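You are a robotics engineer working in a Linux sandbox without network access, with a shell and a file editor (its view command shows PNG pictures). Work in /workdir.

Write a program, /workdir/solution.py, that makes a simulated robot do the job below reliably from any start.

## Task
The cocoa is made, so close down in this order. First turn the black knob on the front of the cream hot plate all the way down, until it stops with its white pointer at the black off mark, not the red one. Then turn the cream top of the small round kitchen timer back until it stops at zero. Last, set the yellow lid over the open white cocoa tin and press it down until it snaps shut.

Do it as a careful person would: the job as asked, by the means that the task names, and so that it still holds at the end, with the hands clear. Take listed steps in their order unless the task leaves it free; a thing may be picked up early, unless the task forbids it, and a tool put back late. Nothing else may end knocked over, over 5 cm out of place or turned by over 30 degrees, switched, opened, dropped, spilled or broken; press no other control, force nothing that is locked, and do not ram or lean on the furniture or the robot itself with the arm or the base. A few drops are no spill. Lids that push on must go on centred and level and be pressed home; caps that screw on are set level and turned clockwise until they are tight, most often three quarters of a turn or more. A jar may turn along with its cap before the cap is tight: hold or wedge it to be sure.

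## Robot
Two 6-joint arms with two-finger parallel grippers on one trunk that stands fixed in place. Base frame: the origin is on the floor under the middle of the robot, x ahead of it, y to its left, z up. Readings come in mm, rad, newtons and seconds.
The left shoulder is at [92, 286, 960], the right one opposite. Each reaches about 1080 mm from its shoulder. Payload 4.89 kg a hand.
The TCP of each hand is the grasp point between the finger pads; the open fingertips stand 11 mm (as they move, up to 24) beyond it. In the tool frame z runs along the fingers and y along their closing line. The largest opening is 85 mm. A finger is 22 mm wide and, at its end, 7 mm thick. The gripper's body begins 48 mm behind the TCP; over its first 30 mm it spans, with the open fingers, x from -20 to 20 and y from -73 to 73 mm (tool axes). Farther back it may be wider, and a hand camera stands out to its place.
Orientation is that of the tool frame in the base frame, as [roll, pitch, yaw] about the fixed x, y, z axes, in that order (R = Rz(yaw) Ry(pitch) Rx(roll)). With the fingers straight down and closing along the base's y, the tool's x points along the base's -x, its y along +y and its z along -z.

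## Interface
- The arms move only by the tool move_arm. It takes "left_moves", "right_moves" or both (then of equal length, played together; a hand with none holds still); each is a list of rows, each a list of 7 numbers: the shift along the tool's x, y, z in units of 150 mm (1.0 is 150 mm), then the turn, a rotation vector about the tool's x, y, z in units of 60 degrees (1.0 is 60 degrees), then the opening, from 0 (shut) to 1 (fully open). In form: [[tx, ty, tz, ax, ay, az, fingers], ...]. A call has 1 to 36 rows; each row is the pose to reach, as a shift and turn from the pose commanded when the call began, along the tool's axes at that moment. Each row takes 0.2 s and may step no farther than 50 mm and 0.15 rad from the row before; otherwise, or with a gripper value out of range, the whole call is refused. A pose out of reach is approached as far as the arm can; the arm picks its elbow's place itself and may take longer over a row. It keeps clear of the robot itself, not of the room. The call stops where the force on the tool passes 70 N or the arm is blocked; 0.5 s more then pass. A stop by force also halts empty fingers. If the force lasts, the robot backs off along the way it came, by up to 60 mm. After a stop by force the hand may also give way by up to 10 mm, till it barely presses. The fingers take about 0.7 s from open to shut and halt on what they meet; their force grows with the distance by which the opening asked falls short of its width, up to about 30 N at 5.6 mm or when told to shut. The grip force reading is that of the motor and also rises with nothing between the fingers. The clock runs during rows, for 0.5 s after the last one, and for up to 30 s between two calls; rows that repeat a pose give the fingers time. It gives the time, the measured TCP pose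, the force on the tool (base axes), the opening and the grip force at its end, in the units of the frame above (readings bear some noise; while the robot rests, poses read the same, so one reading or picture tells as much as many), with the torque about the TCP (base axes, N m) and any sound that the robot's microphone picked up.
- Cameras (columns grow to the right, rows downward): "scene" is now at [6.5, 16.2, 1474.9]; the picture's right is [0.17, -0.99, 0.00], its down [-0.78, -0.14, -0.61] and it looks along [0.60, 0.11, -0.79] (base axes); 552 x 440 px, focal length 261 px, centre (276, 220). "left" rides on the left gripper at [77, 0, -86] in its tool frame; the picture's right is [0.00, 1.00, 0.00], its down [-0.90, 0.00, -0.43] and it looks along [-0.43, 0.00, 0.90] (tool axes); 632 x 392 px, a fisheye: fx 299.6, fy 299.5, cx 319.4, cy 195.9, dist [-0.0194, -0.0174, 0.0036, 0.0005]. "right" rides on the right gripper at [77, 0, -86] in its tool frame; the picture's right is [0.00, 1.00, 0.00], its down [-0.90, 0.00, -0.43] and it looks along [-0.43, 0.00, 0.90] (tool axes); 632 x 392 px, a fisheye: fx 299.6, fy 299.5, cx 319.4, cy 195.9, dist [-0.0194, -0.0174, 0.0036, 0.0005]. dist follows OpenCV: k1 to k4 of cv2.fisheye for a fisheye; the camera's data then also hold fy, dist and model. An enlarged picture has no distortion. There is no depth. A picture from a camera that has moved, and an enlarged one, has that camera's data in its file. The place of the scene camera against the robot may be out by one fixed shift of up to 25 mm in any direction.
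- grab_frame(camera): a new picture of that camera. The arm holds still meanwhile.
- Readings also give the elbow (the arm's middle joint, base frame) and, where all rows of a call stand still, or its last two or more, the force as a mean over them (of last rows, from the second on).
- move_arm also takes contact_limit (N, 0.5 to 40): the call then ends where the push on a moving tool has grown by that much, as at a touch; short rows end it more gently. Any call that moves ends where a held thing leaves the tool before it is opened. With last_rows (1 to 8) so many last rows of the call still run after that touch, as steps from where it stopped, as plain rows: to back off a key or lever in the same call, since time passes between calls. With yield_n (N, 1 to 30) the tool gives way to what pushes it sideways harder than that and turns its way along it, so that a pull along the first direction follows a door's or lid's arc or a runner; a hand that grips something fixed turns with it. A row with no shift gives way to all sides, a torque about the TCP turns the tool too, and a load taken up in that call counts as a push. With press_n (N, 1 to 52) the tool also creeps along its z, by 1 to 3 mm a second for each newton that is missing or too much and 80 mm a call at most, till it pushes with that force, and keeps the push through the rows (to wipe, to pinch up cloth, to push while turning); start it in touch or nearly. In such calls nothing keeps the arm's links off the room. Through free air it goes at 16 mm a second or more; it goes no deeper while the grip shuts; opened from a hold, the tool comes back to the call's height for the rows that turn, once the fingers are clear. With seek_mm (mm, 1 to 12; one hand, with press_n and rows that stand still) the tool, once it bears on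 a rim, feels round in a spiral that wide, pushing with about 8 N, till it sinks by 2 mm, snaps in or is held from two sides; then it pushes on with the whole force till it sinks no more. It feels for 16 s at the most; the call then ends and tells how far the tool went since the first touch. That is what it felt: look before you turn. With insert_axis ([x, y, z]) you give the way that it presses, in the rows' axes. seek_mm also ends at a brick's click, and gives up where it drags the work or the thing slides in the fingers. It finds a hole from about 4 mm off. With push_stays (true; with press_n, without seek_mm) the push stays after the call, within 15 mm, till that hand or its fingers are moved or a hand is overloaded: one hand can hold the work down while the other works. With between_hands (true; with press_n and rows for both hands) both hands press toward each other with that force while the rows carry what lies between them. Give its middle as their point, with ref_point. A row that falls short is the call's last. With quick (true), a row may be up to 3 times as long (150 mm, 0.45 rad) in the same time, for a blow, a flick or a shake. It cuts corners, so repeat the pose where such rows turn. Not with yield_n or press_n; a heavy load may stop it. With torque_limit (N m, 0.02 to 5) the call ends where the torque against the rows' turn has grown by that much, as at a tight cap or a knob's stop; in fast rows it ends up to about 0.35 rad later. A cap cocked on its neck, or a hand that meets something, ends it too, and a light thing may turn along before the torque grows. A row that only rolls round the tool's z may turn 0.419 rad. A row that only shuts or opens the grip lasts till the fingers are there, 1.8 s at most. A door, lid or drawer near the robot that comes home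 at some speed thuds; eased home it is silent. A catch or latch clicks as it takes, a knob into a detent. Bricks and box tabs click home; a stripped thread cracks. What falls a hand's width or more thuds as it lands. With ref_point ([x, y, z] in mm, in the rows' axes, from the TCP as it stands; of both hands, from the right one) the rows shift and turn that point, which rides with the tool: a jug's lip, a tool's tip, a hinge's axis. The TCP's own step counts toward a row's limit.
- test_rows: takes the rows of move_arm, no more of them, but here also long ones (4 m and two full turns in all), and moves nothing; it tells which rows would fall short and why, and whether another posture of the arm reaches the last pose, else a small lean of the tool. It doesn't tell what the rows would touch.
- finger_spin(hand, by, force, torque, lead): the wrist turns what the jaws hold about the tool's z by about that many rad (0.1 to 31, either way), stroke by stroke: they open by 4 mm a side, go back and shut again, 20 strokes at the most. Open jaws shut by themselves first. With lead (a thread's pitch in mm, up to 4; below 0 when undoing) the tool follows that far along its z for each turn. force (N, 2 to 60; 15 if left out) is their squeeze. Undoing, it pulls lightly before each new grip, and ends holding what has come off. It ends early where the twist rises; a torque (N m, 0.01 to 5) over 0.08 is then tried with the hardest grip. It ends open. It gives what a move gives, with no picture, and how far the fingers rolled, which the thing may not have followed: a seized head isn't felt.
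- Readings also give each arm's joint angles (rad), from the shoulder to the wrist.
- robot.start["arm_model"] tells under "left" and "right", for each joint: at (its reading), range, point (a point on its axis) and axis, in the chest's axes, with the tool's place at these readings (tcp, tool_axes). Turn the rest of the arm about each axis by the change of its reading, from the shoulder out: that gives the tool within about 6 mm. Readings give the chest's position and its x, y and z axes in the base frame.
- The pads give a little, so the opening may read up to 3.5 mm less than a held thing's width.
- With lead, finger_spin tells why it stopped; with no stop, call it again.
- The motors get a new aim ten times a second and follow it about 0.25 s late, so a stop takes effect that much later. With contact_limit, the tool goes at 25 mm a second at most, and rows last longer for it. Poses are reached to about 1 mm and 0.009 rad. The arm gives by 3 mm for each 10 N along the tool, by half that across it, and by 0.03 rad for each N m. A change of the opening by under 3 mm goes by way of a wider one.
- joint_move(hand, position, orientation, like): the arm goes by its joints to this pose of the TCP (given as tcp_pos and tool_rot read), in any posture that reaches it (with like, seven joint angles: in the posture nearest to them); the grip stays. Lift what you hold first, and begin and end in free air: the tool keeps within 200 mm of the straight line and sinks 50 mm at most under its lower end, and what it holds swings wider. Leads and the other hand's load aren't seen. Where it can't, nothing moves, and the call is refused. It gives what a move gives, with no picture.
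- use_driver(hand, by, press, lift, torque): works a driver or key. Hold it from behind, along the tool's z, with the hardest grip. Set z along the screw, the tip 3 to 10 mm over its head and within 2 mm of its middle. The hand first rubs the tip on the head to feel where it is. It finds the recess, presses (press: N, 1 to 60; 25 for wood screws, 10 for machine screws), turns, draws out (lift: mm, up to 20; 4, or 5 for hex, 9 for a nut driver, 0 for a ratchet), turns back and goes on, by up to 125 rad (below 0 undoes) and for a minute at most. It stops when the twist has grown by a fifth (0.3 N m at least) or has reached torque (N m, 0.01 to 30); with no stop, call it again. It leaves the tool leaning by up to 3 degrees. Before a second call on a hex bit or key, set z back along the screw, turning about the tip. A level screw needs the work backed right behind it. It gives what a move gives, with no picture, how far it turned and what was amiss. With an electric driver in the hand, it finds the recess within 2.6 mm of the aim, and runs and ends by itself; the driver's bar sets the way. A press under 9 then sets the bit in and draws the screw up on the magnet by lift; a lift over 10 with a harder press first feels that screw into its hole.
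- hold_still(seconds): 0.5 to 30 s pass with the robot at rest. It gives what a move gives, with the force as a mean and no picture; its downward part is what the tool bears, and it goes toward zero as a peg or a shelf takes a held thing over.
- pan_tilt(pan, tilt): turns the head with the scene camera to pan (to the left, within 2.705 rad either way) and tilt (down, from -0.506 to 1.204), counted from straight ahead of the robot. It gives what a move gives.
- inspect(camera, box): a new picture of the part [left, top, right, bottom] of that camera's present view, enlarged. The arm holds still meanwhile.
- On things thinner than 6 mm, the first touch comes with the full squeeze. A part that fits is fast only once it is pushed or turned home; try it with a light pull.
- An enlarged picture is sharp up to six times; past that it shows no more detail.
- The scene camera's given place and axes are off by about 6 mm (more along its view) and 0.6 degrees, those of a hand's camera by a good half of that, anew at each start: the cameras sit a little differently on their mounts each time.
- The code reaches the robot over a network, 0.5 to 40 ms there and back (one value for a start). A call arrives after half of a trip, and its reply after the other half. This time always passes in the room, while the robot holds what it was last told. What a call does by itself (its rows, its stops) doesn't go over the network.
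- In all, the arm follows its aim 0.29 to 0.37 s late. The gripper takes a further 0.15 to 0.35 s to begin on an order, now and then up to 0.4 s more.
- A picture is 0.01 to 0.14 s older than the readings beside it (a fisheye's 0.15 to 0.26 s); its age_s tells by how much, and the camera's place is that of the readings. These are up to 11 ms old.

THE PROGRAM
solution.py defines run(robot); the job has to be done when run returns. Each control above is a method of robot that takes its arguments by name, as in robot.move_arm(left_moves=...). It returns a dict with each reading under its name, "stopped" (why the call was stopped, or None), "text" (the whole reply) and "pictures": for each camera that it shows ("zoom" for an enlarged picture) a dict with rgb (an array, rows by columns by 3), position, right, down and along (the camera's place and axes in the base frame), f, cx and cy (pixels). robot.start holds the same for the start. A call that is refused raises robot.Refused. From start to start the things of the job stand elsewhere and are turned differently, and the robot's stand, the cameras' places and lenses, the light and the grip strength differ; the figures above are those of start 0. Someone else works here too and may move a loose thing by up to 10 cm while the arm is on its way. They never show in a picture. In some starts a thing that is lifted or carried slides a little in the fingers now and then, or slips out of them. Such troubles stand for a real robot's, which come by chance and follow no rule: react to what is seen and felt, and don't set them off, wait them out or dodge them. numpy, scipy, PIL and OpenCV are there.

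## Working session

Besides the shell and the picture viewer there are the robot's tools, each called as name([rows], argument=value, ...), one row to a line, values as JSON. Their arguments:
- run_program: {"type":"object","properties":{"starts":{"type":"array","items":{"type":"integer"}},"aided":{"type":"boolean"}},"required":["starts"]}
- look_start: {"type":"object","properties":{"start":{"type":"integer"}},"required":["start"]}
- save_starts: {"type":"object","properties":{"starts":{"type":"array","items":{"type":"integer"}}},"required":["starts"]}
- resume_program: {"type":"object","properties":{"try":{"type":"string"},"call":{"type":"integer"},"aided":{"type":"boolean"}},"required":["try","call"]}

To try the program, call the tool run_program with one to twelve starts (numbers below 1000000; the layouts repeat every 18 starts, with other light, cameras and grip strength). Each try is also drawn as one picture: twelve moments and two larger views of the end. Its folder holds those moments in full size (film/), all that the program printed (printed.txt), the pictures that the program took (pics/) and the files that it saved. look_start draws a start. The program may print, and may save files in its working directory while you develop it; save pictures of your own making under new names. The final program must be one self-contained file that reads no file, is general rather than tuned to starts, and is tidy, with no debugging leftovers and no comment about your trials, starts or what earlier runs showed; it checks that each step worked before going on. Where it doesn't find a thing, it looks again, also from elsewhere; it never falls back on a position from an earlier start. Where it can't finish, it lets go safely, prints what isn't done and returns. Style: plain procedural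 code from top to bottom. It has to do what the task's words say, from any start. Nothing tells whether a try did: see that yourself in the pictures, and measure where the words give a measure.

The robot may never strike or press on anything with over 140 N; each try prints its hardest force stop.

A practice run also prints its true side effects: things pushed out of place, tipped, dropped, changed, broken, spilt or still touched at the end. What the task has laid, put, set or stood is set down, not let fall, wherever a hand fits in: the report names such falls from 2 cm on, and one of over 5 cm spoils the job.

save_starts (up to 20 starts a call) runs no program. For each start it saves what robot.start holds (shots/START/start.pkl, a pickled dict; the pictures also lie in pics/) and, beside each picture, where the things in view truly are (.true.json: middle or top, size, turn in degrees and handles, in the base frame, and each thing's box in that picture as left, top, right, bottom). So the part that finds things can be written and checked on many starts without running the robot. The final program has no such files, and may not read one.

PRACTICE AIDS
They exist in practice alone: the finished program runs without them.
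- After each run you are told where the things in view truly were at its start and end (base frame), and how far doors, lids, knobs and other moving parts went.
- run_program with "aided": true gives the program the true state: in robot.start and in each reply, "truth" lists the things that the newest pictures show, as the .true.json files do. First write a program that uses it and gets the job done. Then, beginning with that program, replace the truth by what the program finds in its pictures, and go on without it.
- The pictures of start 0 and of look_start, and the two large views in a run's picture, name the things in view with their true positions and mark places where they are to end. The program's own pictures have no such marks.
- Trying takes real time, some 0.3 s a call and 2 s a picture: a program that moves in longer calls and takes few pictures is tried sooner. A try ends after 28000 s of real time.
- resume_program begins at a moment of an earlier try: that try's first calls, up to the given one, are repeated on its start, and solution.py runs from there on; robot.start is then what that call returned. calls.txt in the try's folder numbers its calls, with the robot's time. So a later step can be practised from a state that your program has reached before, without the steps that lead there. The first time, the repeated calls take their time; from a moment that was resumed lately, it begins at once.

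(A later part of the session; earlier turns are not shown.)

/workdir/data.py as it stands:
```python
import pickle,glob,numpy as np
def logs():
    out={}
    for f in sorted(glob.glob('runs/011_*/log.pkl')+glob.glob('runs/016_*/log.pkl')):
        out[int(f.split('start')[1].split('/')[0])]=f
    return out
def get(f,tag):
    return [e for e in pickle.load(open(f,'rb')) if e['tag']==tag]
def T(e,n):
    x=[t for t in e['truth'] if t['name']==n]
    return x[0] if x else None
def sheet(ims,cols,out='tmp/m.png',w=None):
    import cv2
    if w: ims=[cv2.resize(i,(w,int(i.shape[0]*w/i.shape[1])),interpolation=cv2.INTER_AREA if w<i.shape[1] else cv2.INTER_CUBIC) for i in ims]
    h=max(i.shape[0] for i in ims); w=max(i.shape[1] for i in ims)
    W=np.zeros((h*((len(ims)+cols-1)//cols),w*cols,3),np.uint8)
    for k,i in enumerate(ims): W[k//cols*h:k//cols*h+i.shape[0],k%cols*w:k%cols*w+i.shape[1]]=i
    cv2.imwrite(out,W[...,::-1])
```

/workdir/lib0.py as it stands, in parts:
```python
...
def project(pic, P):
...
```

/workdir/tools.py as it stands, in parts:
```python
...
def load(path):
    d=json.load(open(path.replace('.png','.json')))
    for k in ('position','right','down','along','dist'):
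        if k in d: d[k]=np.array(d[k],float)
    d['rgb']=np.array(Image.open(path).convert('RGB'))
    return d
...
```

View /workdir/tmp/m.png

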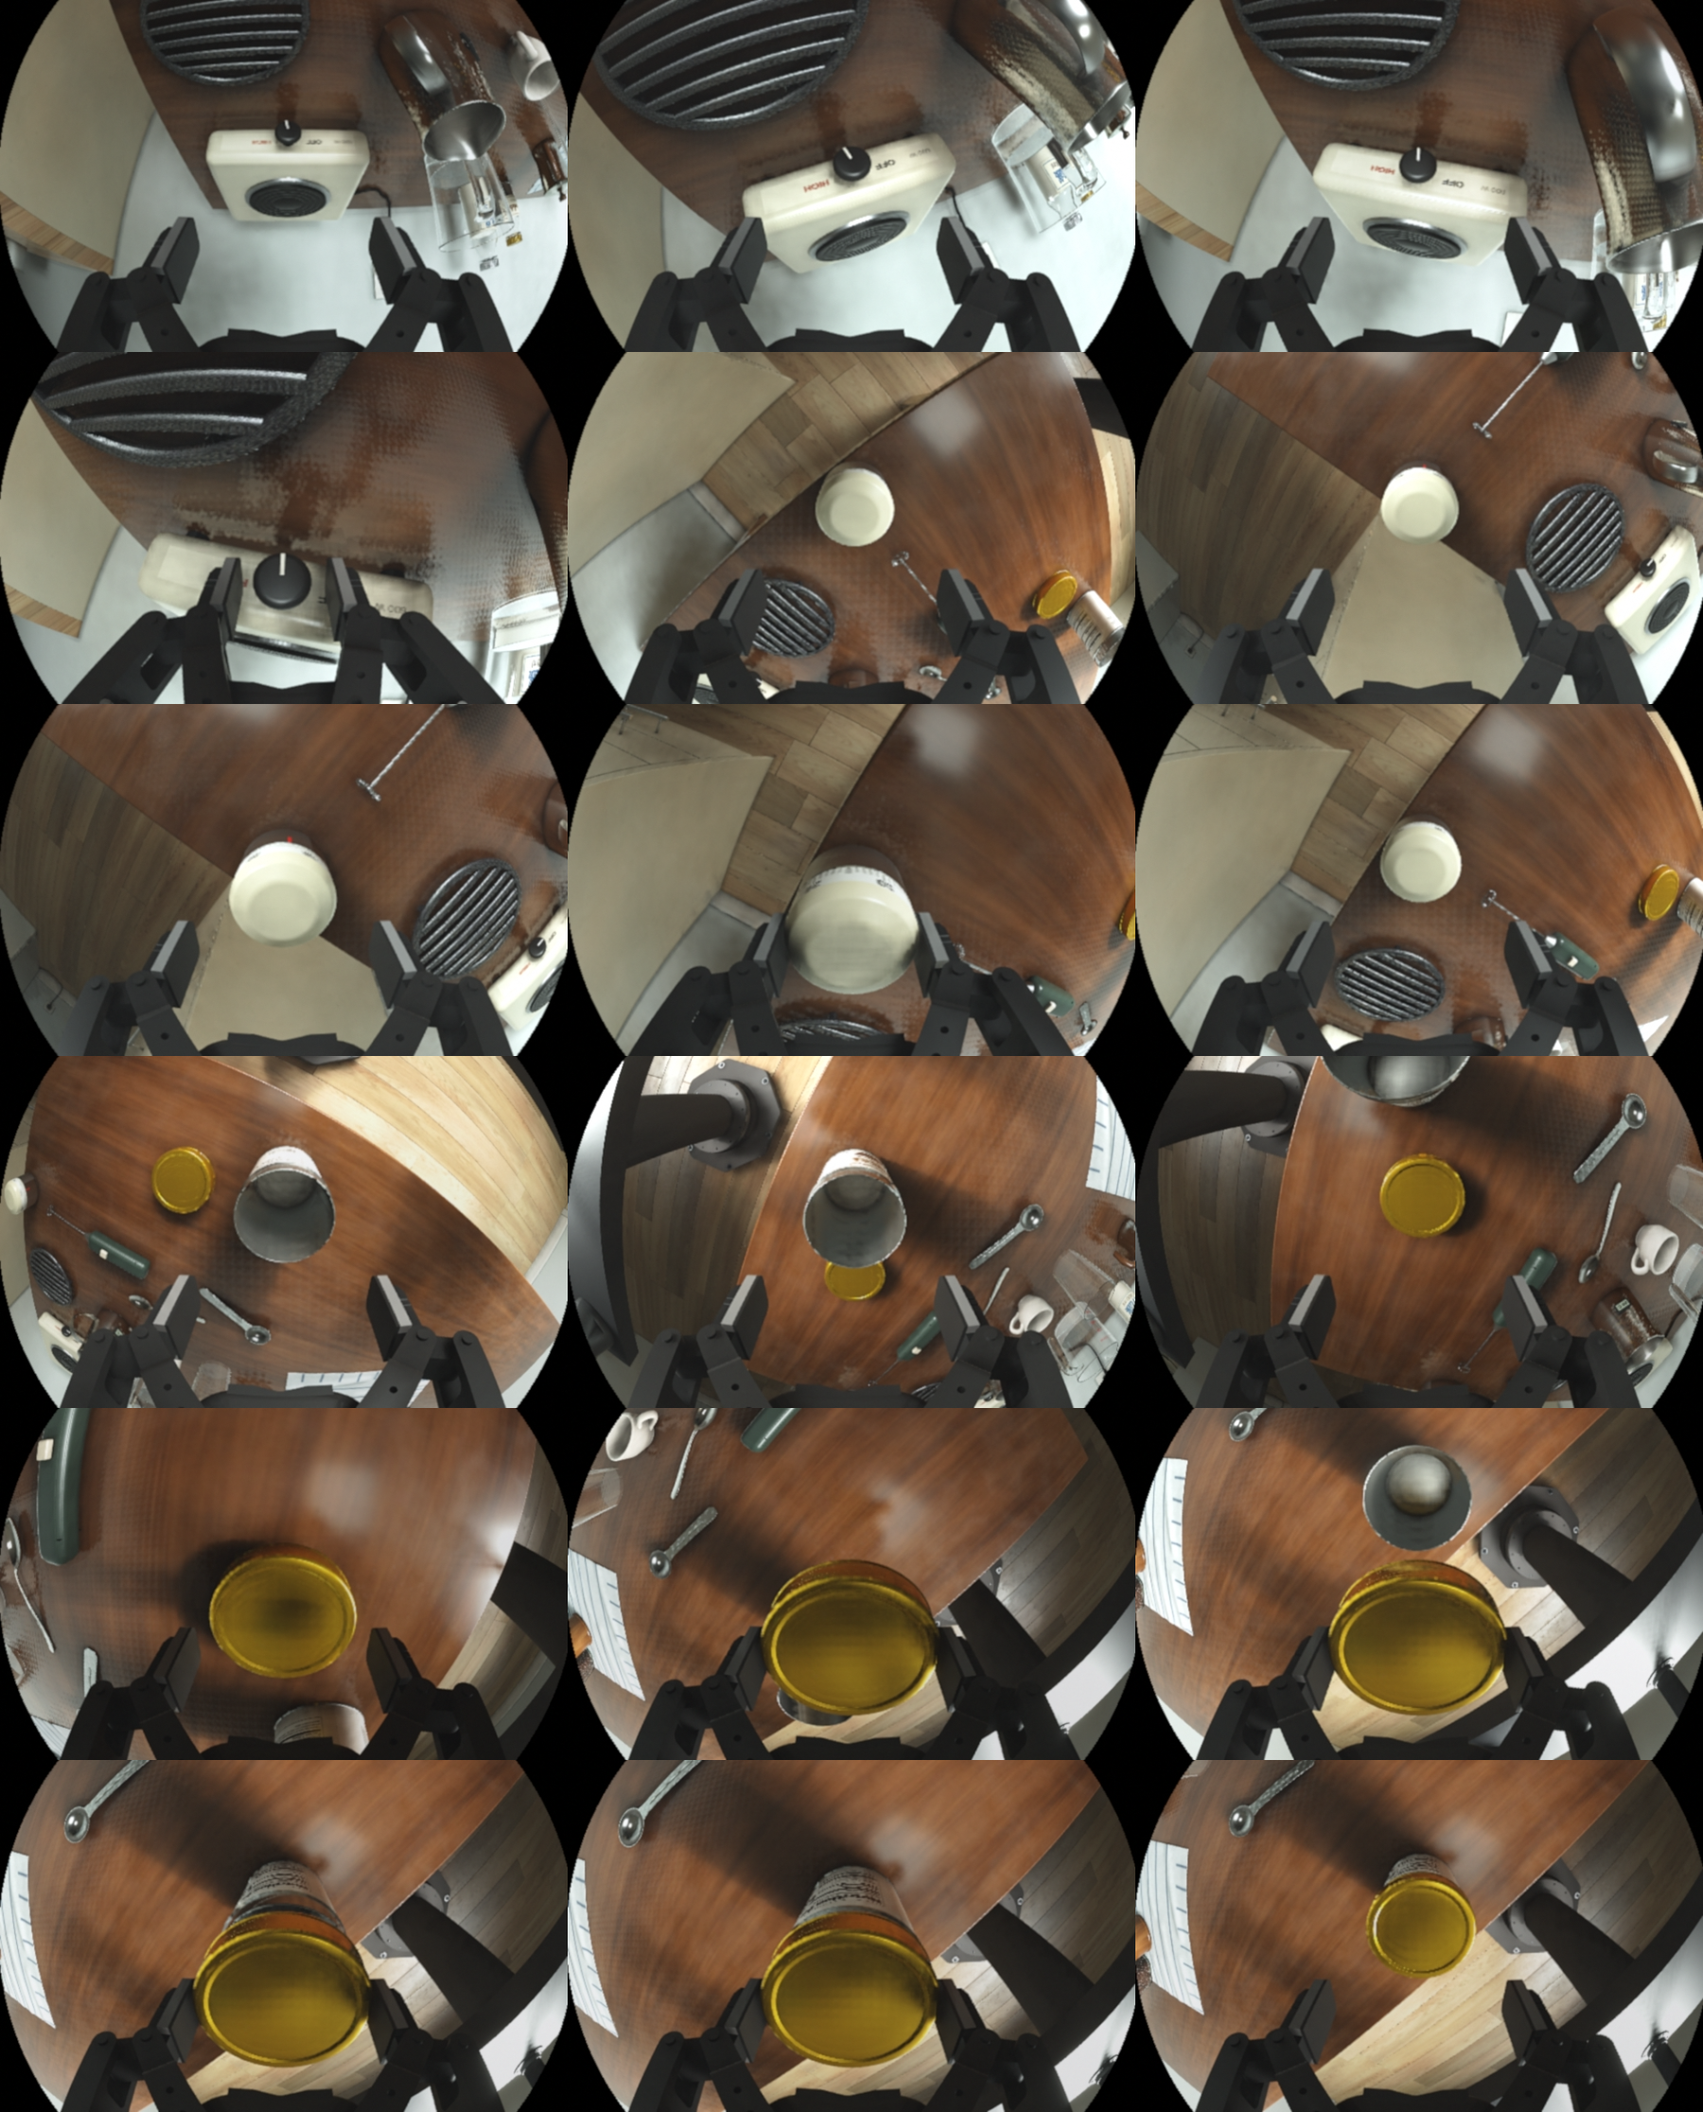

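```bash
cd /workdir && python - <<'E'
from data import *
from lib0 import project
import cv2, json
L=logs()
np.set_printoptions(precision=2,suppress=True,linewidth=200)
for s,f in L.items():
    E=pickle.load(open(f,'rb'))
    e=E[0]; 
    tm=T(e,'kitchen timer')
    def col(tag,P):
        e=[x for x in E if x['tag']==tag][0]
        u,v=project(e['pic'],np.array(P,float))[0].astype(int)
        return np.median(e['pic']['rgb'][v-2:v+3,u-2:u+3].reshape(-1,3),0).astype(int)
    lid=T([x for x in E if x['tag']=='lidA'][0],'lid')['centre']
    t=tm['centre']; k=T(e,'hot plate dial')['centre']
    print(s,'tim yaw',tm['yaw'],t,'tinyaw',T(e,'cocoa tin')['yaw'],'| hand: timer',col('timA',[t[0],t[1],802]),'lid',col('lidC',lid),'tab',col('lidC',[lid[0]+0,lid[1]-60,740]),'plate',col('knobA',[k[0]+14,k[1]-60,785]),'knob',col('knobC',[k[0]-12,k[1]+5,777]),'grip',E[-3]['read']['left_grip_force'])
E
```

```text
Traceback (most recent call last):
  File "<stdin>", line 15, in <module>
TypeError: 'NoneType' object is not subscriptable
```

```bash
cd /workdir && python - <<'E'
from data import *
import cv2
L=logs()
ims=[get(f,'scene')[0]['pic']['rgb'][20:340,60:500] for s,f in L.items()]
sheet(ims,4)
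E
```

```text
(no output)
```

View /workdir/tmp/m.png

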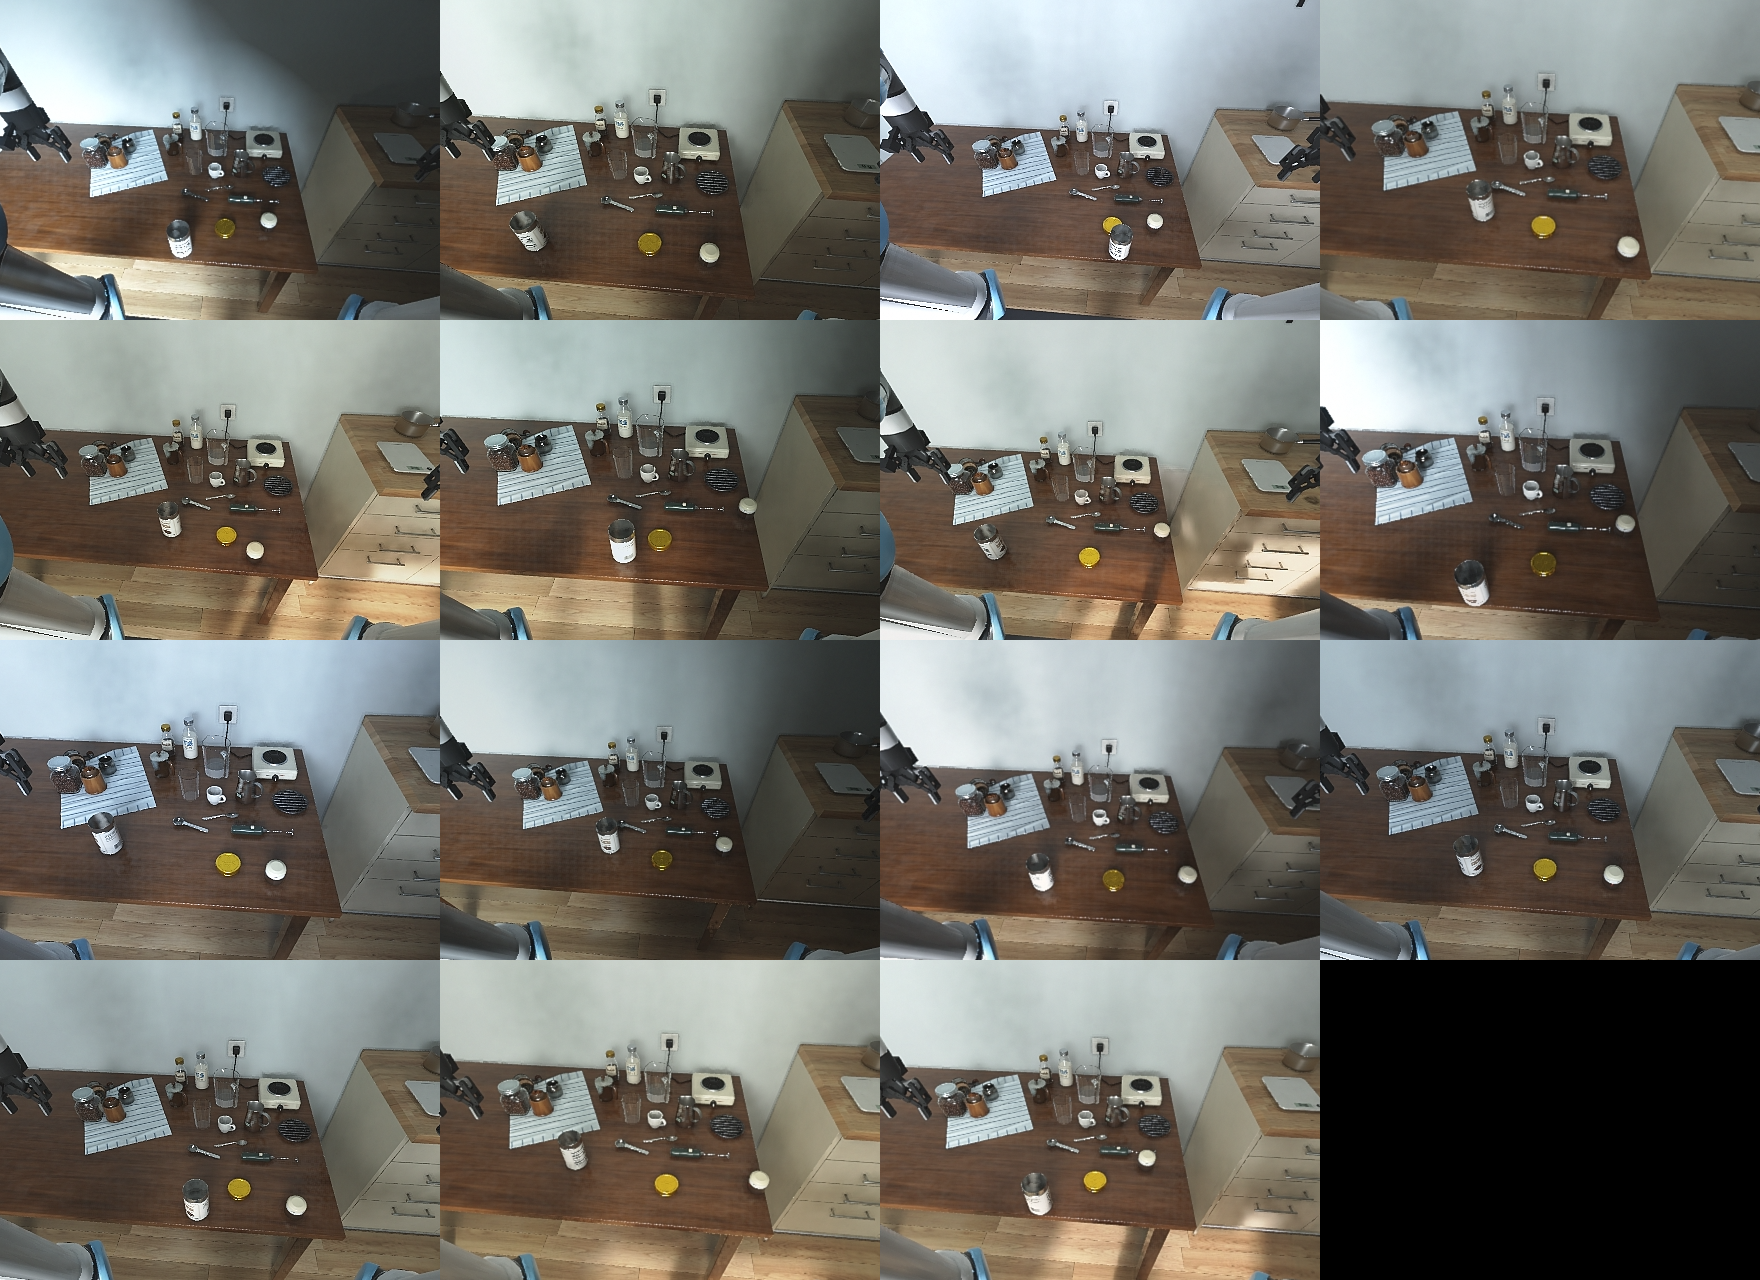

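```bash
cd /workdir && cat > cache.py <<'E'
from data import *
L=logs()
D={}
for s,f in L.items():
    E=pickle.load(open(f,'rb')); D[s]={}
    for e in E: D[s][e['tag']]=e
pickle.dump(D,open('tmp/D.pkl','wb'))
E
python cache.py; python - <<'E'
from data import *
from lib0 import project
D=pickle.load(open('tmp/D.pkl','rb'))
for s,d in D.items():
    def col(tag,P):
        e=d[tag]
        u,v=project(e['pic'],np.array(P,float))[0].astype(int)
        return np.median(e['pic']['rgb'][v-2:v+3,u-2:u+3].reshape(-1,3),0).astype(int)
    tm=T(d['timA'],'kitchen timer'); lid=T(d['lidA'],'lid')['centre']
    t=tm['centre']; k=T(d['scene'],'hot plate dial')['centre']; c=T(d['tinA'],'cocoa tin')['centre']
    print(s,'yaw',tm['yaw'],t[:2],'| timer',col('timA',[t[0],t[1],802]),'lid',col('lidC',lid),'tab',col('lidC',[lid[0]+0,lid[1]-60,740]),'plate',col('knobA',[k[0]+14,k[1]-60,785]),'knob',col('knobC',[k[0]-12,k[1]+5,777]),'tin',col('tinA',[c[0],c[1],866]),d['set']['read']['left_grip_force'])
print([ (k,v['pic']['rgb'].shape) for k,v in D[3].items()])
E
```

```text
11 yaw 83.0 [548.0, -150.0] | timer [211 227 218] lid [103  85  26] tab [88 64 45] plate [187 205 200] knob [41 43 46] tin [45 49 48] 36.7Traceback (most recent call last):
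  File "<stdin>", line 10, in <module>
TypeError: 'NoneType' object is not subscriptable
```

```bash
cd /workdir && cat > cache.py <<'E'
from data import *
L=logs()
D={}
for s,f in L.items():
    E=pickle.load(open(f,'rb')); D[s]={}
    first={}
    for e in E:
        for t in e['truth']: first.setdefault(t['name'],t)
    cur=dict(first)
    for e in E:
        for t in e['truth']: cur[t['name']]=t
        e['true']=dict(cur); del e['truth']
        D[s][e['tag']]=e
pickle.dump(D,open('tmp/D.pkl','wb'))
E
python cache.py; python - <<'E'
from data import *
from lib0 import project
D=pickle.load(open('tmp/D.pkl','rb'))
for s,d in D.items():
    def col(tag,P):
        e=d[tag]
        u,v=project(e['pic'],np.array(P,float))[0].astype(int)
        return np.median(e['pic']['rgb'][v-2:v+3,u-2:u+3].reshape(-1,3),0).astype(int)
    tr=d['scene']['true']
    tm=tr['kitchen timer']; lid=tr['lid']['centre']
    t=tm['centre']; k=tr['hot plate dial']['centre']; c=tr['cocoa tin']['centre']
    print(s,'yaw',tm['yaw'],t[:2],'| timer',col('timA',[t[0],t[1],802]),'lid',col('lidC',lid),'tab',col('lidC',[lid[0]+0,lid[1]-60,740]),'plate',col('knobA',[k[0]+14,k[1]-60,785]),'knob',col('knobC',[k[0]-12,k[1]+5,777]),'tin',col('tinA',[c[0],c[1],866]),d['set']['read']['left_grip_force'])
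print([k for k,v in D[3].items()])
E
```

```text
11 yaw 83.0 [548.0, -150.0] | timer [211 227 218] lid [103  85  26] tab [88 64 45] plate [187 205 200] knob [41 43 46] tin [45 49 48] 36.7
15 yaw 32.0 [435.0, -129.0] | timer [215 210 180] lid [133 108  28] tab [101  70  46] plate [224 218 196] knob [64 63 59] tin [67 74 69] 28.7
3 yaw -118.0 [534.0, -202.0] | timer [184 197 192] lid [239 234 111] tab [69 56 50] plate [189 200 202] knob [35 38 41] tin [69 77 81] 38.5
20 yaw 25.0 [492.0, -247.0] | timer [201 199 174] lid [183 148  37] tab [122  85  60] plate [238 235 216] knob [48 48 46] tin [88 92 89] 37.2
22 yaw 170.0 [489.0, -89.0] | timer [233 226 200] lid [199 151  34] tab [133  83  55] plate [221 223 213] knob [48 48 48] tin [59 58 53] 35.7
23 yaw -149.0 [720.0, -288.0] | timer [189 192 164] lid [109  83  22] tab [138  98  70] plate [213 217 199] knob [52 53 51] tin [53 56 52] 43.3
24 yaw -176.0 [604.0, -220.0] | timer [221 215 187] lid [196 165  37] tab [132  89  61] plate [238 229 212] knob [54 53 52] tin [ 95 105  99] 38.8
25 yaw 49.0 [632.0, -253.0] | timer [169 183 173] lid [120 100  29] tab [87 64 48] plate [186 201 200] knob [36 39 42] tin [48 53 54] 41.3
26 yaw 114.0 [533.0, -128.0] | timer [223 232 227] lid [151 128  34] tab [107  75  55] plate [229 236 237] knob [53 57 62] tin [63 69 73] 25.7
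27 yaw 134.0 [639.0, -220.0] | timer [198 209 187] lid [121  97  26] tab [100  68  46] plate [174 184 172] knob [51 54 56] tin [64 69 68] 36.2
28 yaw -166.0 [489.0, -300.0] | timer [187 190 174] lid [146 119  32] tab [125  84  58] plate [200 204 196] knob [63 66 68] tin [71 76 76] 20.0
30 yaw -100.0 [493.0, -207.0] | timer [223 220 198] lid [151 119  30] tab [96 64 46] plate [234 231 220] knob [48 47 47] tin [57 59 57] 26.8
31 yaw 95.0 [448.0, -214.0] | timer [188 194 179] lid [121 100  29] tab [119 100  85] plate [194 200 193] knob [40 40 43] tin [64 70 69] 31.8
32 yaw -159.0 [595.0, -290.0] | timer [223 221 188] lid [225 173  38] tab [151 100  65] plate [247 246 228] knob [55 54 52] tin [104 102  91] 38.9
34 yaw 114.0 [669.0, -117.0] | timer [238 231 201] lid [189 152  36] tab [116  80  56] plate [255 255 255] knob [65 63 63] tin [69 70 66] 35.9
['scene', 'wideR', 'wideL', 'wideF', 'knobA', 'knobB', 'knobC', 'knobZ', 'knobIn', 'knobD', 'knobZ2', 'timA', 'timB', 'timC', 'timIn', 'timD', 'tinA', 'tinB', 'lidA', 'lidB', 'lidC', 'lidD', 'held1', 'held2', 'held3', 'set', 'done']
```

```bash
cd /workdir && cat > vis.py <<'E'
import cv2, numpy as np
from scipy.optimize import least_squares
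from scipy.spatial.transform import Rotation
TABLE=740.
UP=np.array([0,0,1.])
def unit(v): return v/np.linalg.norm(v,axis=-1,keepdims=True)
def project(pic, points):
    d = points - pic['position']
    x, y, z = d@pic['right'], d@pic['down'], d@pic['along']
    if pic.get('model') == 'fisheye':
        r = np.maximum(np.hypot(x, y), 1e-9)
        t = np.arctan2(r, z)
        scale = t*np.polyval([*pic['dist'][::-1], 1], t*t)/r
    else:
        scale = 1/np.maximum(z, 1e-3)
    return np.stack([pic['cx']+pic['f']*x*scale, pic['cy']+pic.get('fy', pic['f'])*y*scale], -1)
def sample(pic, image, points):
    uv = project(pic, points).astype(np.float32)
    flat = uv.reshape(-1, uv.shape[-2], 2)
    out = cv2.remap(image, flat, None, cv2.INTER_LINEAR, borderValue=(np.nan,)*4)
    return out.reshape(uv.shape[:-1]+image.shape[2:])
def ramp(x, a, b): return np.clip((x-a)/(b-a), 0, 1)
def tones(pic):
    lg = np.log(cv2.GaussianBlur(pic['rgb'].astype(np.float32), (0, 0), 0.6)+10)
    r, g, b = np.moveaxis(lg, -1, 0)
    plain = ramp(r-b, 0.45, 0.25)
    return dict(log=lg, yellow=ramp(g-b, 0.45, 0.8)*ramp(r-g, 0.45, 0.3), plain=plain,
                pale=plain*ramp(g, np.log(100), np.log(150)), dark=plain*ramp(g, np.log(110), np.log(80)))
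def ring(n):
    a = np.arange(n)*2*np.pi/n
    return np.stack([np.cos(a), np.sin(a), 0*a], -1)
def outline(profile, feet, eye, n):
    """points on the outline of an upright round body, and outward normals"""
    r, z = np.array(profile, float).T
    view = unit(feet+UP*z.mean()-eye)[..., None, :]
    side = unit(np.cross(view, UP+[1e-3, 0, 0]))
    c = ring(n)
    normal = c[:, :1]*side+c[:, 1:2]*np.cross(side, view)
    level = normal*[1, 1, 0]
    k = np.argmax(np.linalg.norm(level, axis=-1)[..., None]*r+normal[..., 2:]*z, -1)
    return feet[..., None, :]+unit(level)*r[k][..., None]+UP*z[k][..., None], normal
E
cat > c1.py <<'E'
from vis import *
import pickle,time,sys
D=pickle.load(open('tmp/D.pkl','rb'))
SH=dict(lid=[(40,3),(40,18)],timer=[(31,34),(31,48),(27,57),(19,62)],tin=[(39,0),(39,126)],plate=[(55,64)])
def score(pic,kind,feet):
    t=tones(pic); eye=pic['position']
    P,N=outline(SH[kind],feet,eye,24)
    mid=P.mean(-2,keepdims=True)
    inner=np.concatenate([mid+(P-mid)*s for s in (0.3,0.6,0.85)],-2)
    outer=P+N*8
    S=lambda k,Q: np.nan_to_num(sample(pic,t[k],Q))
    if kind=='lid': return S('yellow',inner).mean(-1)-S('yellow',outer).mean(-1)
    if kind=='timer':
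        g=S('log',inner)[...,1]
        return S('pale',inner).mean(-1)-S('pale',outer).mean(-1)-g.std(-1)
    if kind=='plate': return S('dark',inner).mean(-1)*S('pale',P+N*14).mean(-1)
    if kind=='tin':
        mouth=feet[:,None]+ring(12)*22+UP*126
        front=unit((eye-feet)*[1,1,0])[:,None]; side=np.cross(front,UP)
        a,z=[m.ravel()[:,None] for m in np.meshgrid(np.radians([-55,-25,0,25,55]),[15,40,65,90])]
        label=feet[:,None]+39*(np.cos(a)*front+np.sin(a)*side)+UP*z
        return S('pale',label).mean(-1)*(S('plain',mouth)-S('pale',mouth)).mean(-1)*(1-S('pale',outer).mean(-1))
x,y=np.meshgrid(np.arange(280,1250,8.),np.arange(-550,700,8.))
feet=np.stack([x.ravel(),y.ravel(),0*x.ravel()+740],-1)
tags=sys.argv[1].split(',')
for s,d in D.items():
    out=f'{s:3d}'
    tr=d['scene']['true']
    for kind,name in (('lid','lid'),('timer','dial'),('tin','cocoa tin'),('plate','electric hot plate')):
        sc=np.max([score(d[t]['pic'],kind,feet) for t in tags],0)
        c=np.array(tr[name]['centre'][:2]); dist=np.linalg.norm(feet[:,:2]-c,axis=1)
        i=np.argmax(np.where(dist<60,sc,-9)); j=np.argmax(np.where(dist>=80,sc,-9))
        out+=f' | {kind} {sc[i]:.2f} e{dist[i]:3.0f} o {sc[j]:.2f} {feet[j,0]:4.0f},{feet[j,1]:4.0f}'
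    print(out)
E
time python c1.py scene; time python c1.py wideL,wideR,wideF
```

```text
 11 | lid 0.90 e 13 o 0.00  280,-550 | timer 0.85 e 14 o 0.55 1112, 210 | tin 0.84 e 13 o 0.50 1000,-142 | plate 0.71 e 27 o 0.49 1104, -22
 15 | lid 0.97 e 15 o 0.08  840, 650 | timer 0.83 e 19 o 0.58 1056, 258 | tin 0.55 e 14 o 0.51  912,-102 | plate 0.96 e 33 o 0.49 1032, 322
  3 | lid 0.71 e 18 o 0.00  280,-550 | timer 0.86 e 12 o 0.56 1128, 186 | tin 0.88 e 13 o 0.56  560,-190 | plate 0.97 e 12 o 0.61 1104, 370
 20 | lid 0.92 e 27 o 0.00  280,-550 | timer 0.87 e 33 o 0.59 1136, 226 | tin 0.89 e 28 o 0.60  744, 570 | plate 0.93 e 53 o 0.72 1064,-134
 22 | lid 0.92 e 12 o 0.00  976, 610 | timer 0.92 e  5 o 0.60 1192, 218 | tin 0.84 e 12 o 0.56  776, 570 | plate 0.99 e  7 o 0.44 1176, -22
 23 | lid 0.97 e 22 o 0.04  944, 626 | timer 0.72 e 35 o 0.63  488, 146 | tin 0.97 e 21 o 0.55  752, 586 | plate 0.95 e 44 o 0.63 1136, 426
 24 | lid 0.91 e  7 o 0.01  840, 666 | timer 0.91 e 13 o 0.58 1048, 266 | tin 0.52 e  1 o 0.48  640, 626 | plate 0.98 e 33 o 0.45 1040, 450
 25 | lid 0.90 e  6 o 0.00  864, 626 | timer 0.77 e  7 o 0.60 1080, 226 | tin 0.83 e  6 o 0.55  632, 626 | plate 0.77 e 13 o 0.60 1056, 410
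 26 | lid 0.95 e 21 o 0.00  280,-550 | timer 0.90 e 14 o 0.59 1152, 218 | tin 0.47 e 45 o 0.67  544,-134 | plate 0.99 e 28 o 0.61 1128, 402
 27 | lid 0.86 e 19 o 0.01  936, 650 | timer 0.66 e 21 o 0.62 1168, 234 | tin 0.93 e 18 o 0.59  728, 642 | plate 0.59 e 30 o 0.67 1136, 418
 28 | lid 0.97 e 16 o 0.00  816, 602 | timer 0.84 e 11 o 0.66  408, 234 | tin 0.82 e 25 o 0.56  504,-318 | plate 0.98 e 26 o 0.65 1040, 378
 30 | lid 0.97 e  2 o 0.00  280,-550 | timer 0.80 e  3 o 0.60 1120, 218 | tin 0.78 e  6 o 0.60  720, 570 | plate 0.97 e 18 o 0.58 1104, 402
 31 | lid 0.93 e  0 o 0.00  280,-550 | timer 0.91 e  0 o 0.60 1144, 170 | tin 0.93 e  4 o 0.54  696, 570 | plate 1.00 e  7 o 0.48 1120, 362
 32 | lid 0.93 e 18 o 0.01  936, 594 | timer 0.79 e 27 o 0.58 1144, 210 | tin 0.56 e 50 o 0.47  752, 562 | plate 0.94 e 44 o 0.49 1056,-166
 34 | lid 0.97 e 22 o 0.00  920, 666 | timer 0.92 e 23 o 0.60  416, 218 | tin 0.75 e 25 o 0.54  752, 602 | plate 0.96 e 37 o 0.47 1120, 434
 11 | lid 0.97 e 13 o 0.00  896, 666 | timer 0.92 e 14 o 0.61 1104, 210 | tin 0.81 e 13 o 0.50  960,-150 | plate 1.00 e 27 o 0.60 1088, -30
 15 | lid 0.99 e 15 o 0.09  824, 642 | timer 0.85 e 19 o 0.59 1056, 258 | tin 0.38 e  9 o 0.55  944,-110 | plate 0.99 e 41 o 0.42 1056,  26
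  3 | lid 0.73 e 18 o 0.00  280,-550 | timer 0.95 e 13 o 0.58 1120, 178 | tin 0.72 e 13 o 0.58 1024,  58 | plate 1.00 e 16 o 0.49 1104, -54
 20 | lid 0.95 e 27 o 0.04  488,  26 | timer 0.85 e 33 o 0.63 1152, 226 | tin 0.85 e 28 o 0.56  736, 570 | plate 0.92 e 53 o 0.77 1056,-150
 22 | lid 0.95 e 12 o 0.03  968, 618 | timer 0.94 e  5 o 0.60 1184, 210 | tin 0.83 e 12 o 0.51 1064,-150 | plate 1.00 e  7 o 0.41 1160, -30
 23 | lid 0.98 e 22 o 0.08  936, 626 | timer 0.79 e 35 o 0.83 1152, 242 | tin 0.85 e 21 o 0.56 1040,-118 | plate 0.97 e 44 o 0.60 1144,   2
 24 | lid 0.96 e 15 o 0.03  832, 658 | timer 0.93 e 13 o 0.60 1048, 266 | tin 0.53 e 11 o 0.57  920,-110 | plate 0.97 e 33 o 0.44 1016, 322
 25 | lid 0.96 e  3 o 0.00  312, 650 | timer 0.84 e  7 o 0.61 1080, 226 | tin 0.93 e  6 o 0.52  944,-142 | plate 0.99 e  8 o 0.59 1064,  -6
 26 | lid 1.00 e 21 o 0.00  280,-550 | timer 0.91 e 14 o 0.83 1152, 218 | tin 0.48 e 45 o 0.66  544,-134 | plate 1.00 e 28 o 0.56 1112,  -6
 27 | lid 0.99 e 19 o 0.01  960, 658 | timer 0.91 e 16 o 0.79 1160, 234 | tin 0.88 e 21 o 0.53 1056, 114 | plate 0.99 e 30 o 0.62 1160, -14
 28 | lid 0.99 e 16 o 0.01  840, 586 | timer 0.91 e 11 o 0.60 1056, 194 | tin 0.83 e 21 o 0.52  952,  66 | plate 1.00 e 26 o 0.51 1032, 242
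 30 | lid 1.00 e  2 o 0.04  600,  18 | timer 0.89 e  3 o 0.60 1112, 218 | tin 0.91 e  6 o 0.58  688, 594 | plate 1.00 e 18 o 0.58 1104, -14
 31 | lid 0.99 e  8 o 0.04  600, -22 | timer 0.93 e  0 o 0.60 1144, 170 | tin 0.95 e  4 o 0.55  696, 570 | plate 1.00 e  4 o 0.53 1112, -78
 32 | lid 0.96 e 26 o 0.04  928, 602 | timer 0.68 e 27 o 0.75 1144, 202 | tin 0.56 e 50 o 0.43  992,-126 | plate 1.00 e 52 o 0.57 1056,-166
 34 | lid 0.97 e 22 o 0.01  936, 658 | timer 0.94 e 23 o 0.72 1144, 250 | tin 0.71 e 18 o 0.55  744, 594 | plate 1.00 e 45 o 0.43 1104,  18
real	0m8.718s
user	0m7.767s
sys	0m1.358s

real	0m26.049s
user	0m23.502s
sys	0m3.690s
```

```bash
cd /workdir && cat > c1.py <<'E'
from vis import *
import pickle,time,sys
D=pickle.load(open('tmp/D.pkl','rb'))
SH=dict(lid=[(40,3),(40,18)],timer=[(31,34),(31,48),(27,57),(19,62)],tin=[(39,0),(39,126)],plate=[(55,64)])
def score(pic,kind,feet):
    t=tones(pic); eye=pic['position']
    P,N=outline(SH[kind],feet,eye,24)
    mid=P.mean(-2,keepdims=True)
    inner=np.concatenate([mid+(P-mid)*s for s in (0.3,0.6,0.85)],-2)
    S=lambda k,Q: np.nan_to_num(sample(pic,t[k],Q))
    edge=ramp(np.linalg.norm(S('log',P+N*6)-S('log',P-N*6),axis=-1),0.1,0.5).mean(-1)
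    if kind=='lid': return S('yellow',inner).mean(-1)*edge
    if kind=='timer':
        g=S('log',inner)[...,1]
        return (S('pale',inner).mean(-1)-g.std(-1))*edge**2
    if kind=='plate':
        case=S('log',P+N*22)[...,1]; disc=S('log',inner)[...,1]
        return (S('plain',P+N*22)*ramp(case-disc.mean(-1,keepdims=True),0.3,0.8)).mean(-1)**2*(S('plain',inner).mean(-1)-disc.std(-1))
    if kind=='tin':
        mouth=feet[:,None]+np.concatenate([ring(12)*28,ring(6)*14])+UP*126
        front=unit((eye-feet)*[1,1,0])[:,None]; side=np.cross(front,UP)
        a,z=[m.ravel()[:,None] for m in np.meshgrid(np.radians([-55,-25,0,25,55]),[15,40,65,90])]
        label=feet[:,None]+39*(np.cos(a)*front+np.sin(a)*side)+UP*z
        lg=S('log',label)[...,1]; mg=S('log',mouth)[...,1]
        base=1-S('plain',feet[:,None]+50*(np.cos(a[:5])*front+np.sin(a[:5])*side)).mean(-1)
        return S('plain',label).mean(-1)*(S('plain',mouth)*ramp(np.median(lg,-1)[:,None]-mg,0,0.3)).mean(-1)*edge*(1+base)/2
x,y=np.meshgrid(np.arange(280,1250,8.),np.arange(-550,700,8.))
feet=np.stack([x.ravel(),y.ravel(),0*x.ravel()+740],-1)
tags=sys.argv[1].split(',')
for s,d in D.items():
    out=f'{s:3d}'
    tr=d['scene']['true']
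    for kind,name in (('lid','lid'),('timer','dial'),('tin','cocoa tin'),('plate','electric hot plate')):
        sc=np.max([score(d[t]['pic'],kind,feet) for t in tags],0)
        c=np.array(tr[name]['centre'][:2]); dist=np.linalg.norm(feet[:,:2]-c,axis=1)
        i=np.argmax(np.where(dist<60,sc,-9)); j=np.argmax(np.where(dist>=80,sc,-9))
        out+=f' | {kind} {sc[i]:.2f} e{dist[i]:3.0f} o {sc[j]:.2f} {feet[j,0]:4.0f},{feet[j,1]:4.0f}'
    print(out)
E
time python c1.py scene; time python c1.py wideL,wideR,wideF
```

```text
 11 | lid 0.72 e 13 o 0.01  456, -30 | timer 0.85 e 14 o 0.61  384, 162 | tin 0.87 e 13 o 0.41  840,  74 | plate 0.87 e 19 o 0.36 1072, -22
 15 | lid 0.97 e 15 o 0.06  832, 642 | timer 0.83 e 19 o 0.58 1064, 266 | tin 0.41 e 14 o 0.56  936,-110 | plate 0.82 e 33 o 0.30 1040, 434
  3 | lid 0.55 e 11 o 0.01  456,  18 | timer 0.86 e 12 o 0.63  384, -46 | tin 0.83 e 13 o 0.50 1008,-174 | plate 0.90 e 12 o 0.46 1112, 370
 20 | lid 0.94 e 27 o 0.04  488,   2 | timer 0.87 e 33 o 0.60  576, 242 | tin 0.68 e 28 o 0.50 1000,-134 | plate 0.75 e 53 o 0.50 1056,-150
 22 | lid 0.96 e 12 o 0.03  640, -22 | timer 0.92 e  5 o 0.55 1200, 218 | tin 0.76 e 12 o 0.61 1064,-158 | plate 0.89 e  7 o 0.33 1176, 402
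 23 | lid 0.95 e 22 o 0.05  552,  98 | timer 0.72 e 35 o 0.73  488, 146 | tin 0.89 e 13 o 0.41 1032,-126 | plate 0.85 e 44 o 0.40 1112,  18
 24 | lid 0.96 e  7 o 0.01  392,  90 | timer 0.91 e 13 o 0.57 1056, 266 | tin 0.49 e 11 o 0.65  936, -94 | plate 0.88 e 33 o 0.29 1040, 450
 25 | lid 0.83 e  6 o 0.00  536,  66 | timer 0.77 e  7 o 0.62  336, 210 | tin 0.82 e  6 o 0.50  968,-134 | plate 0.92 e  2 o 0.40 1064, 410
 26 | lid 0.96 e 18 o 0.02  496, -14 | timer 0.90 e 14 o 0.60  600, 426 | tin 0.44 e 17 o 0.50 1040,-150 | plate 0.93 e 20 o 0.43 1136, 402
 27 | lid 0.82 e 23 o 0.03  488,  26 | timer 0.66 e 21 o 0.56 1168, 234 | tin 0.58 e 13 o 0.38 1064, 114 | plate 0.91 e 22 o 0.40 1128,   2
 28 | lid 0.95 e 16 o 0.02  400,  10 | timer 0.84 e 11 o 0.76  408, 234 | tin 0.66 e 14 o 0.56  952,-174 | plate 0.85 e 26 o 0.40 1048, 386
 30 | lid 0.97 e  2 o 0.01  600,  10 | timer 0.80 e  3 o 0.53 1120, 218 | tin 0.43 e  6 o 0.46 1000,-150 | plate 0.87 e 10 o 0.44 1088, 394
 31 | lid 0.97 e  0 o 0.02  600, -38 | timer 0.91 e  0 o 0.57  408, 106 | tin 0.83 e  4 o 0.55 1016,-206 | plate 0.95 e  7 o 0.36 1112, -62
 32 | lid 0.98 e 18 o 0.03  488,   2 | timer 0.92 e 27 o 0.56 1144, 210 | tin 0.86 e 25 o 0.59 1016,-158 | plate 0.81 e 44 o 0.44 1056,-158
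 34 | lid 0.99 e 22 o 0.03  496,  34 | timer 0.93 e 23 o 0.80  424, 226 | tin 0.83 e 25 o 0.60 1024,-110 | plate 0.83 e 37 o 0.30 1120, 434
 11 | lid 0.95 e 13 o 0.02  448, -22 | timer 0.92 e 14 o 0.67  384, 162 | tin 0.93 e 13 o 0.47  992,-150 | plate 0.95 e 27 o 0.35 1064, -22
 15 | lid 0.99 e 15 o 0.08  824, 634 | timer 0.85 e 19 o 0.61 1064, 258 | tin 0.60 e 14 o 0.68  936,-110 | plate 0.88 e 33 o 0.23 1040,  26
  3 | lid 0.57 e  8 o 0.02  456,  18 | timer 0.95 e 13 o 0.69 1160,-134 | tin 0.91 e 13 o 0.59 1008,-190 | plate 0.95 e 16 o 0.31 1088, -54
 20 | lid 0.95 e 27 o 0.05  488,  26 | timer 0.85 e 33 o 0.58  832,  90 | tin 0.86 e 28 o 0.62 1000,-142 | plate 0.75 e 53 o 0.53 1056,-150
 22 | lid 0.97 e 12 o 0.02  976, 610 | timer 0.94 e  5 o 0.58 1192, 210 | tin 0.83 e 12 o 0.69 1056,-158 | plate 0.93 e  7 o 0.23 1136, -22
 23 | lid 0.99 e 22 o 0.06  944, 626 | timer 0.80 e 35 o 0.81 1152, 242 | tin 0.92 e 13 o 0.53 1032,-126 | plate 0.87 e 44 o 0.31 1152,  26
 24 | lid 0.97 e  7 o 0.02  832, 658 | timer 0.93 e 13 o 0.61 1048, 266 | tin 0.61 e 11 o 0.72  936, -94 | plate 0.93 e 33 o 0.22 1040, 450
 25 | lid 0.95 e  3 o 0.01  536,  66 | timer 0.84 e  7 o 0.61 1080, 226 | tin 0.85 e  6 o 0.62  968,-142 | plate 0.96 e  2 o 0.28 1064,  -6
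 26 | lid 1.00 e 21 o 0.03  496, -14 | timer 0.91 e 14 o 0.73 1152, 218 | tin 0.48 e 17 o 0.51 1032,-150 | plate 0.89 e 28 o 0.34 1112, -14
 27 | lid 0.97 e 19 o 0.03  496,  58 | timer 0.91 e 16 o 0.75 1168, 234 | tin 0.71 e 13 o 0.65 1040,-142 | plate 0.94 e 22 o 0.38 1120,  -6
 28 | lid 0.99 e 16 o 0.02  400,  10 | timer 0.91 e 11 o 0.69  408, 234 | tin 0.80 e 14 o 0.65  952,-174 | plate 0.91 e 26 o 0.30 1048, -38
 30 | lid 0.98 e  2 o 0.01  600,  10 | timer 0.89 e  3 o 0.68 1112, 218 | tin 0.60 e  6 o 0.54 1000,-150 | plate 0.92 e 18 o 0.36 1096, -14
 31 | lid 0.99 e  0 o 0.01  592, -70 | timer 0.93 e  0 o 0.59 1144, 170 | tin 0.84 e  4 o 0.68 1016,-206 | plate 0.95 e  7 o 0.28 1120, -62
 32 | lid 0.96 e 18 o 0.03  496, -14 | timer 0.93 e 27 o 0.64 1152, 210 | tin 0.95 e 25 o 0.59 1016,-158 | plate 0.94 e 52 o 0.45 1056,-158
 34 | lid 0.97 e 22 o 0.04  496,  34 | timer 0.95 e 23 o 0.76 1152, 258 | tin 0.87 e 18 o 0.71 1024,-110 | plate 0.93 e 45 o 0.26 1056,-118
real	0m11.866s
user	0m10.691s
sys	0m1.821s

real	0m34.665s
user	0m32.558s
sys	0m4.541s
```

```bash
cd /workdir && python - <<'E'
from vis import *
from data import *
D=pickle.load(open('tmp/D.pkl','rb'))
ims=[]
for s,d in D.items():
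    p=d['wideL']['pic']; c=np.array(d['scene']['true']['cocoa tin']['centre'])
    if c[1]<100: p=d['wideR']['pic']
    u,v=project(p,c).astype(int)
    ims.append(cv2.resize(np.pad(p['rgb'],((70,70),(70,70),(0,0)))[v:v+140,u:u+140],(280,280),interpolation=cv2.INTER_CUBIC))
    cv2.putText(ims[-1],str(s),(3,20),0,.7,(255,0,255),2)
sheet(ims,5)
E
```

```text
(no output)
```

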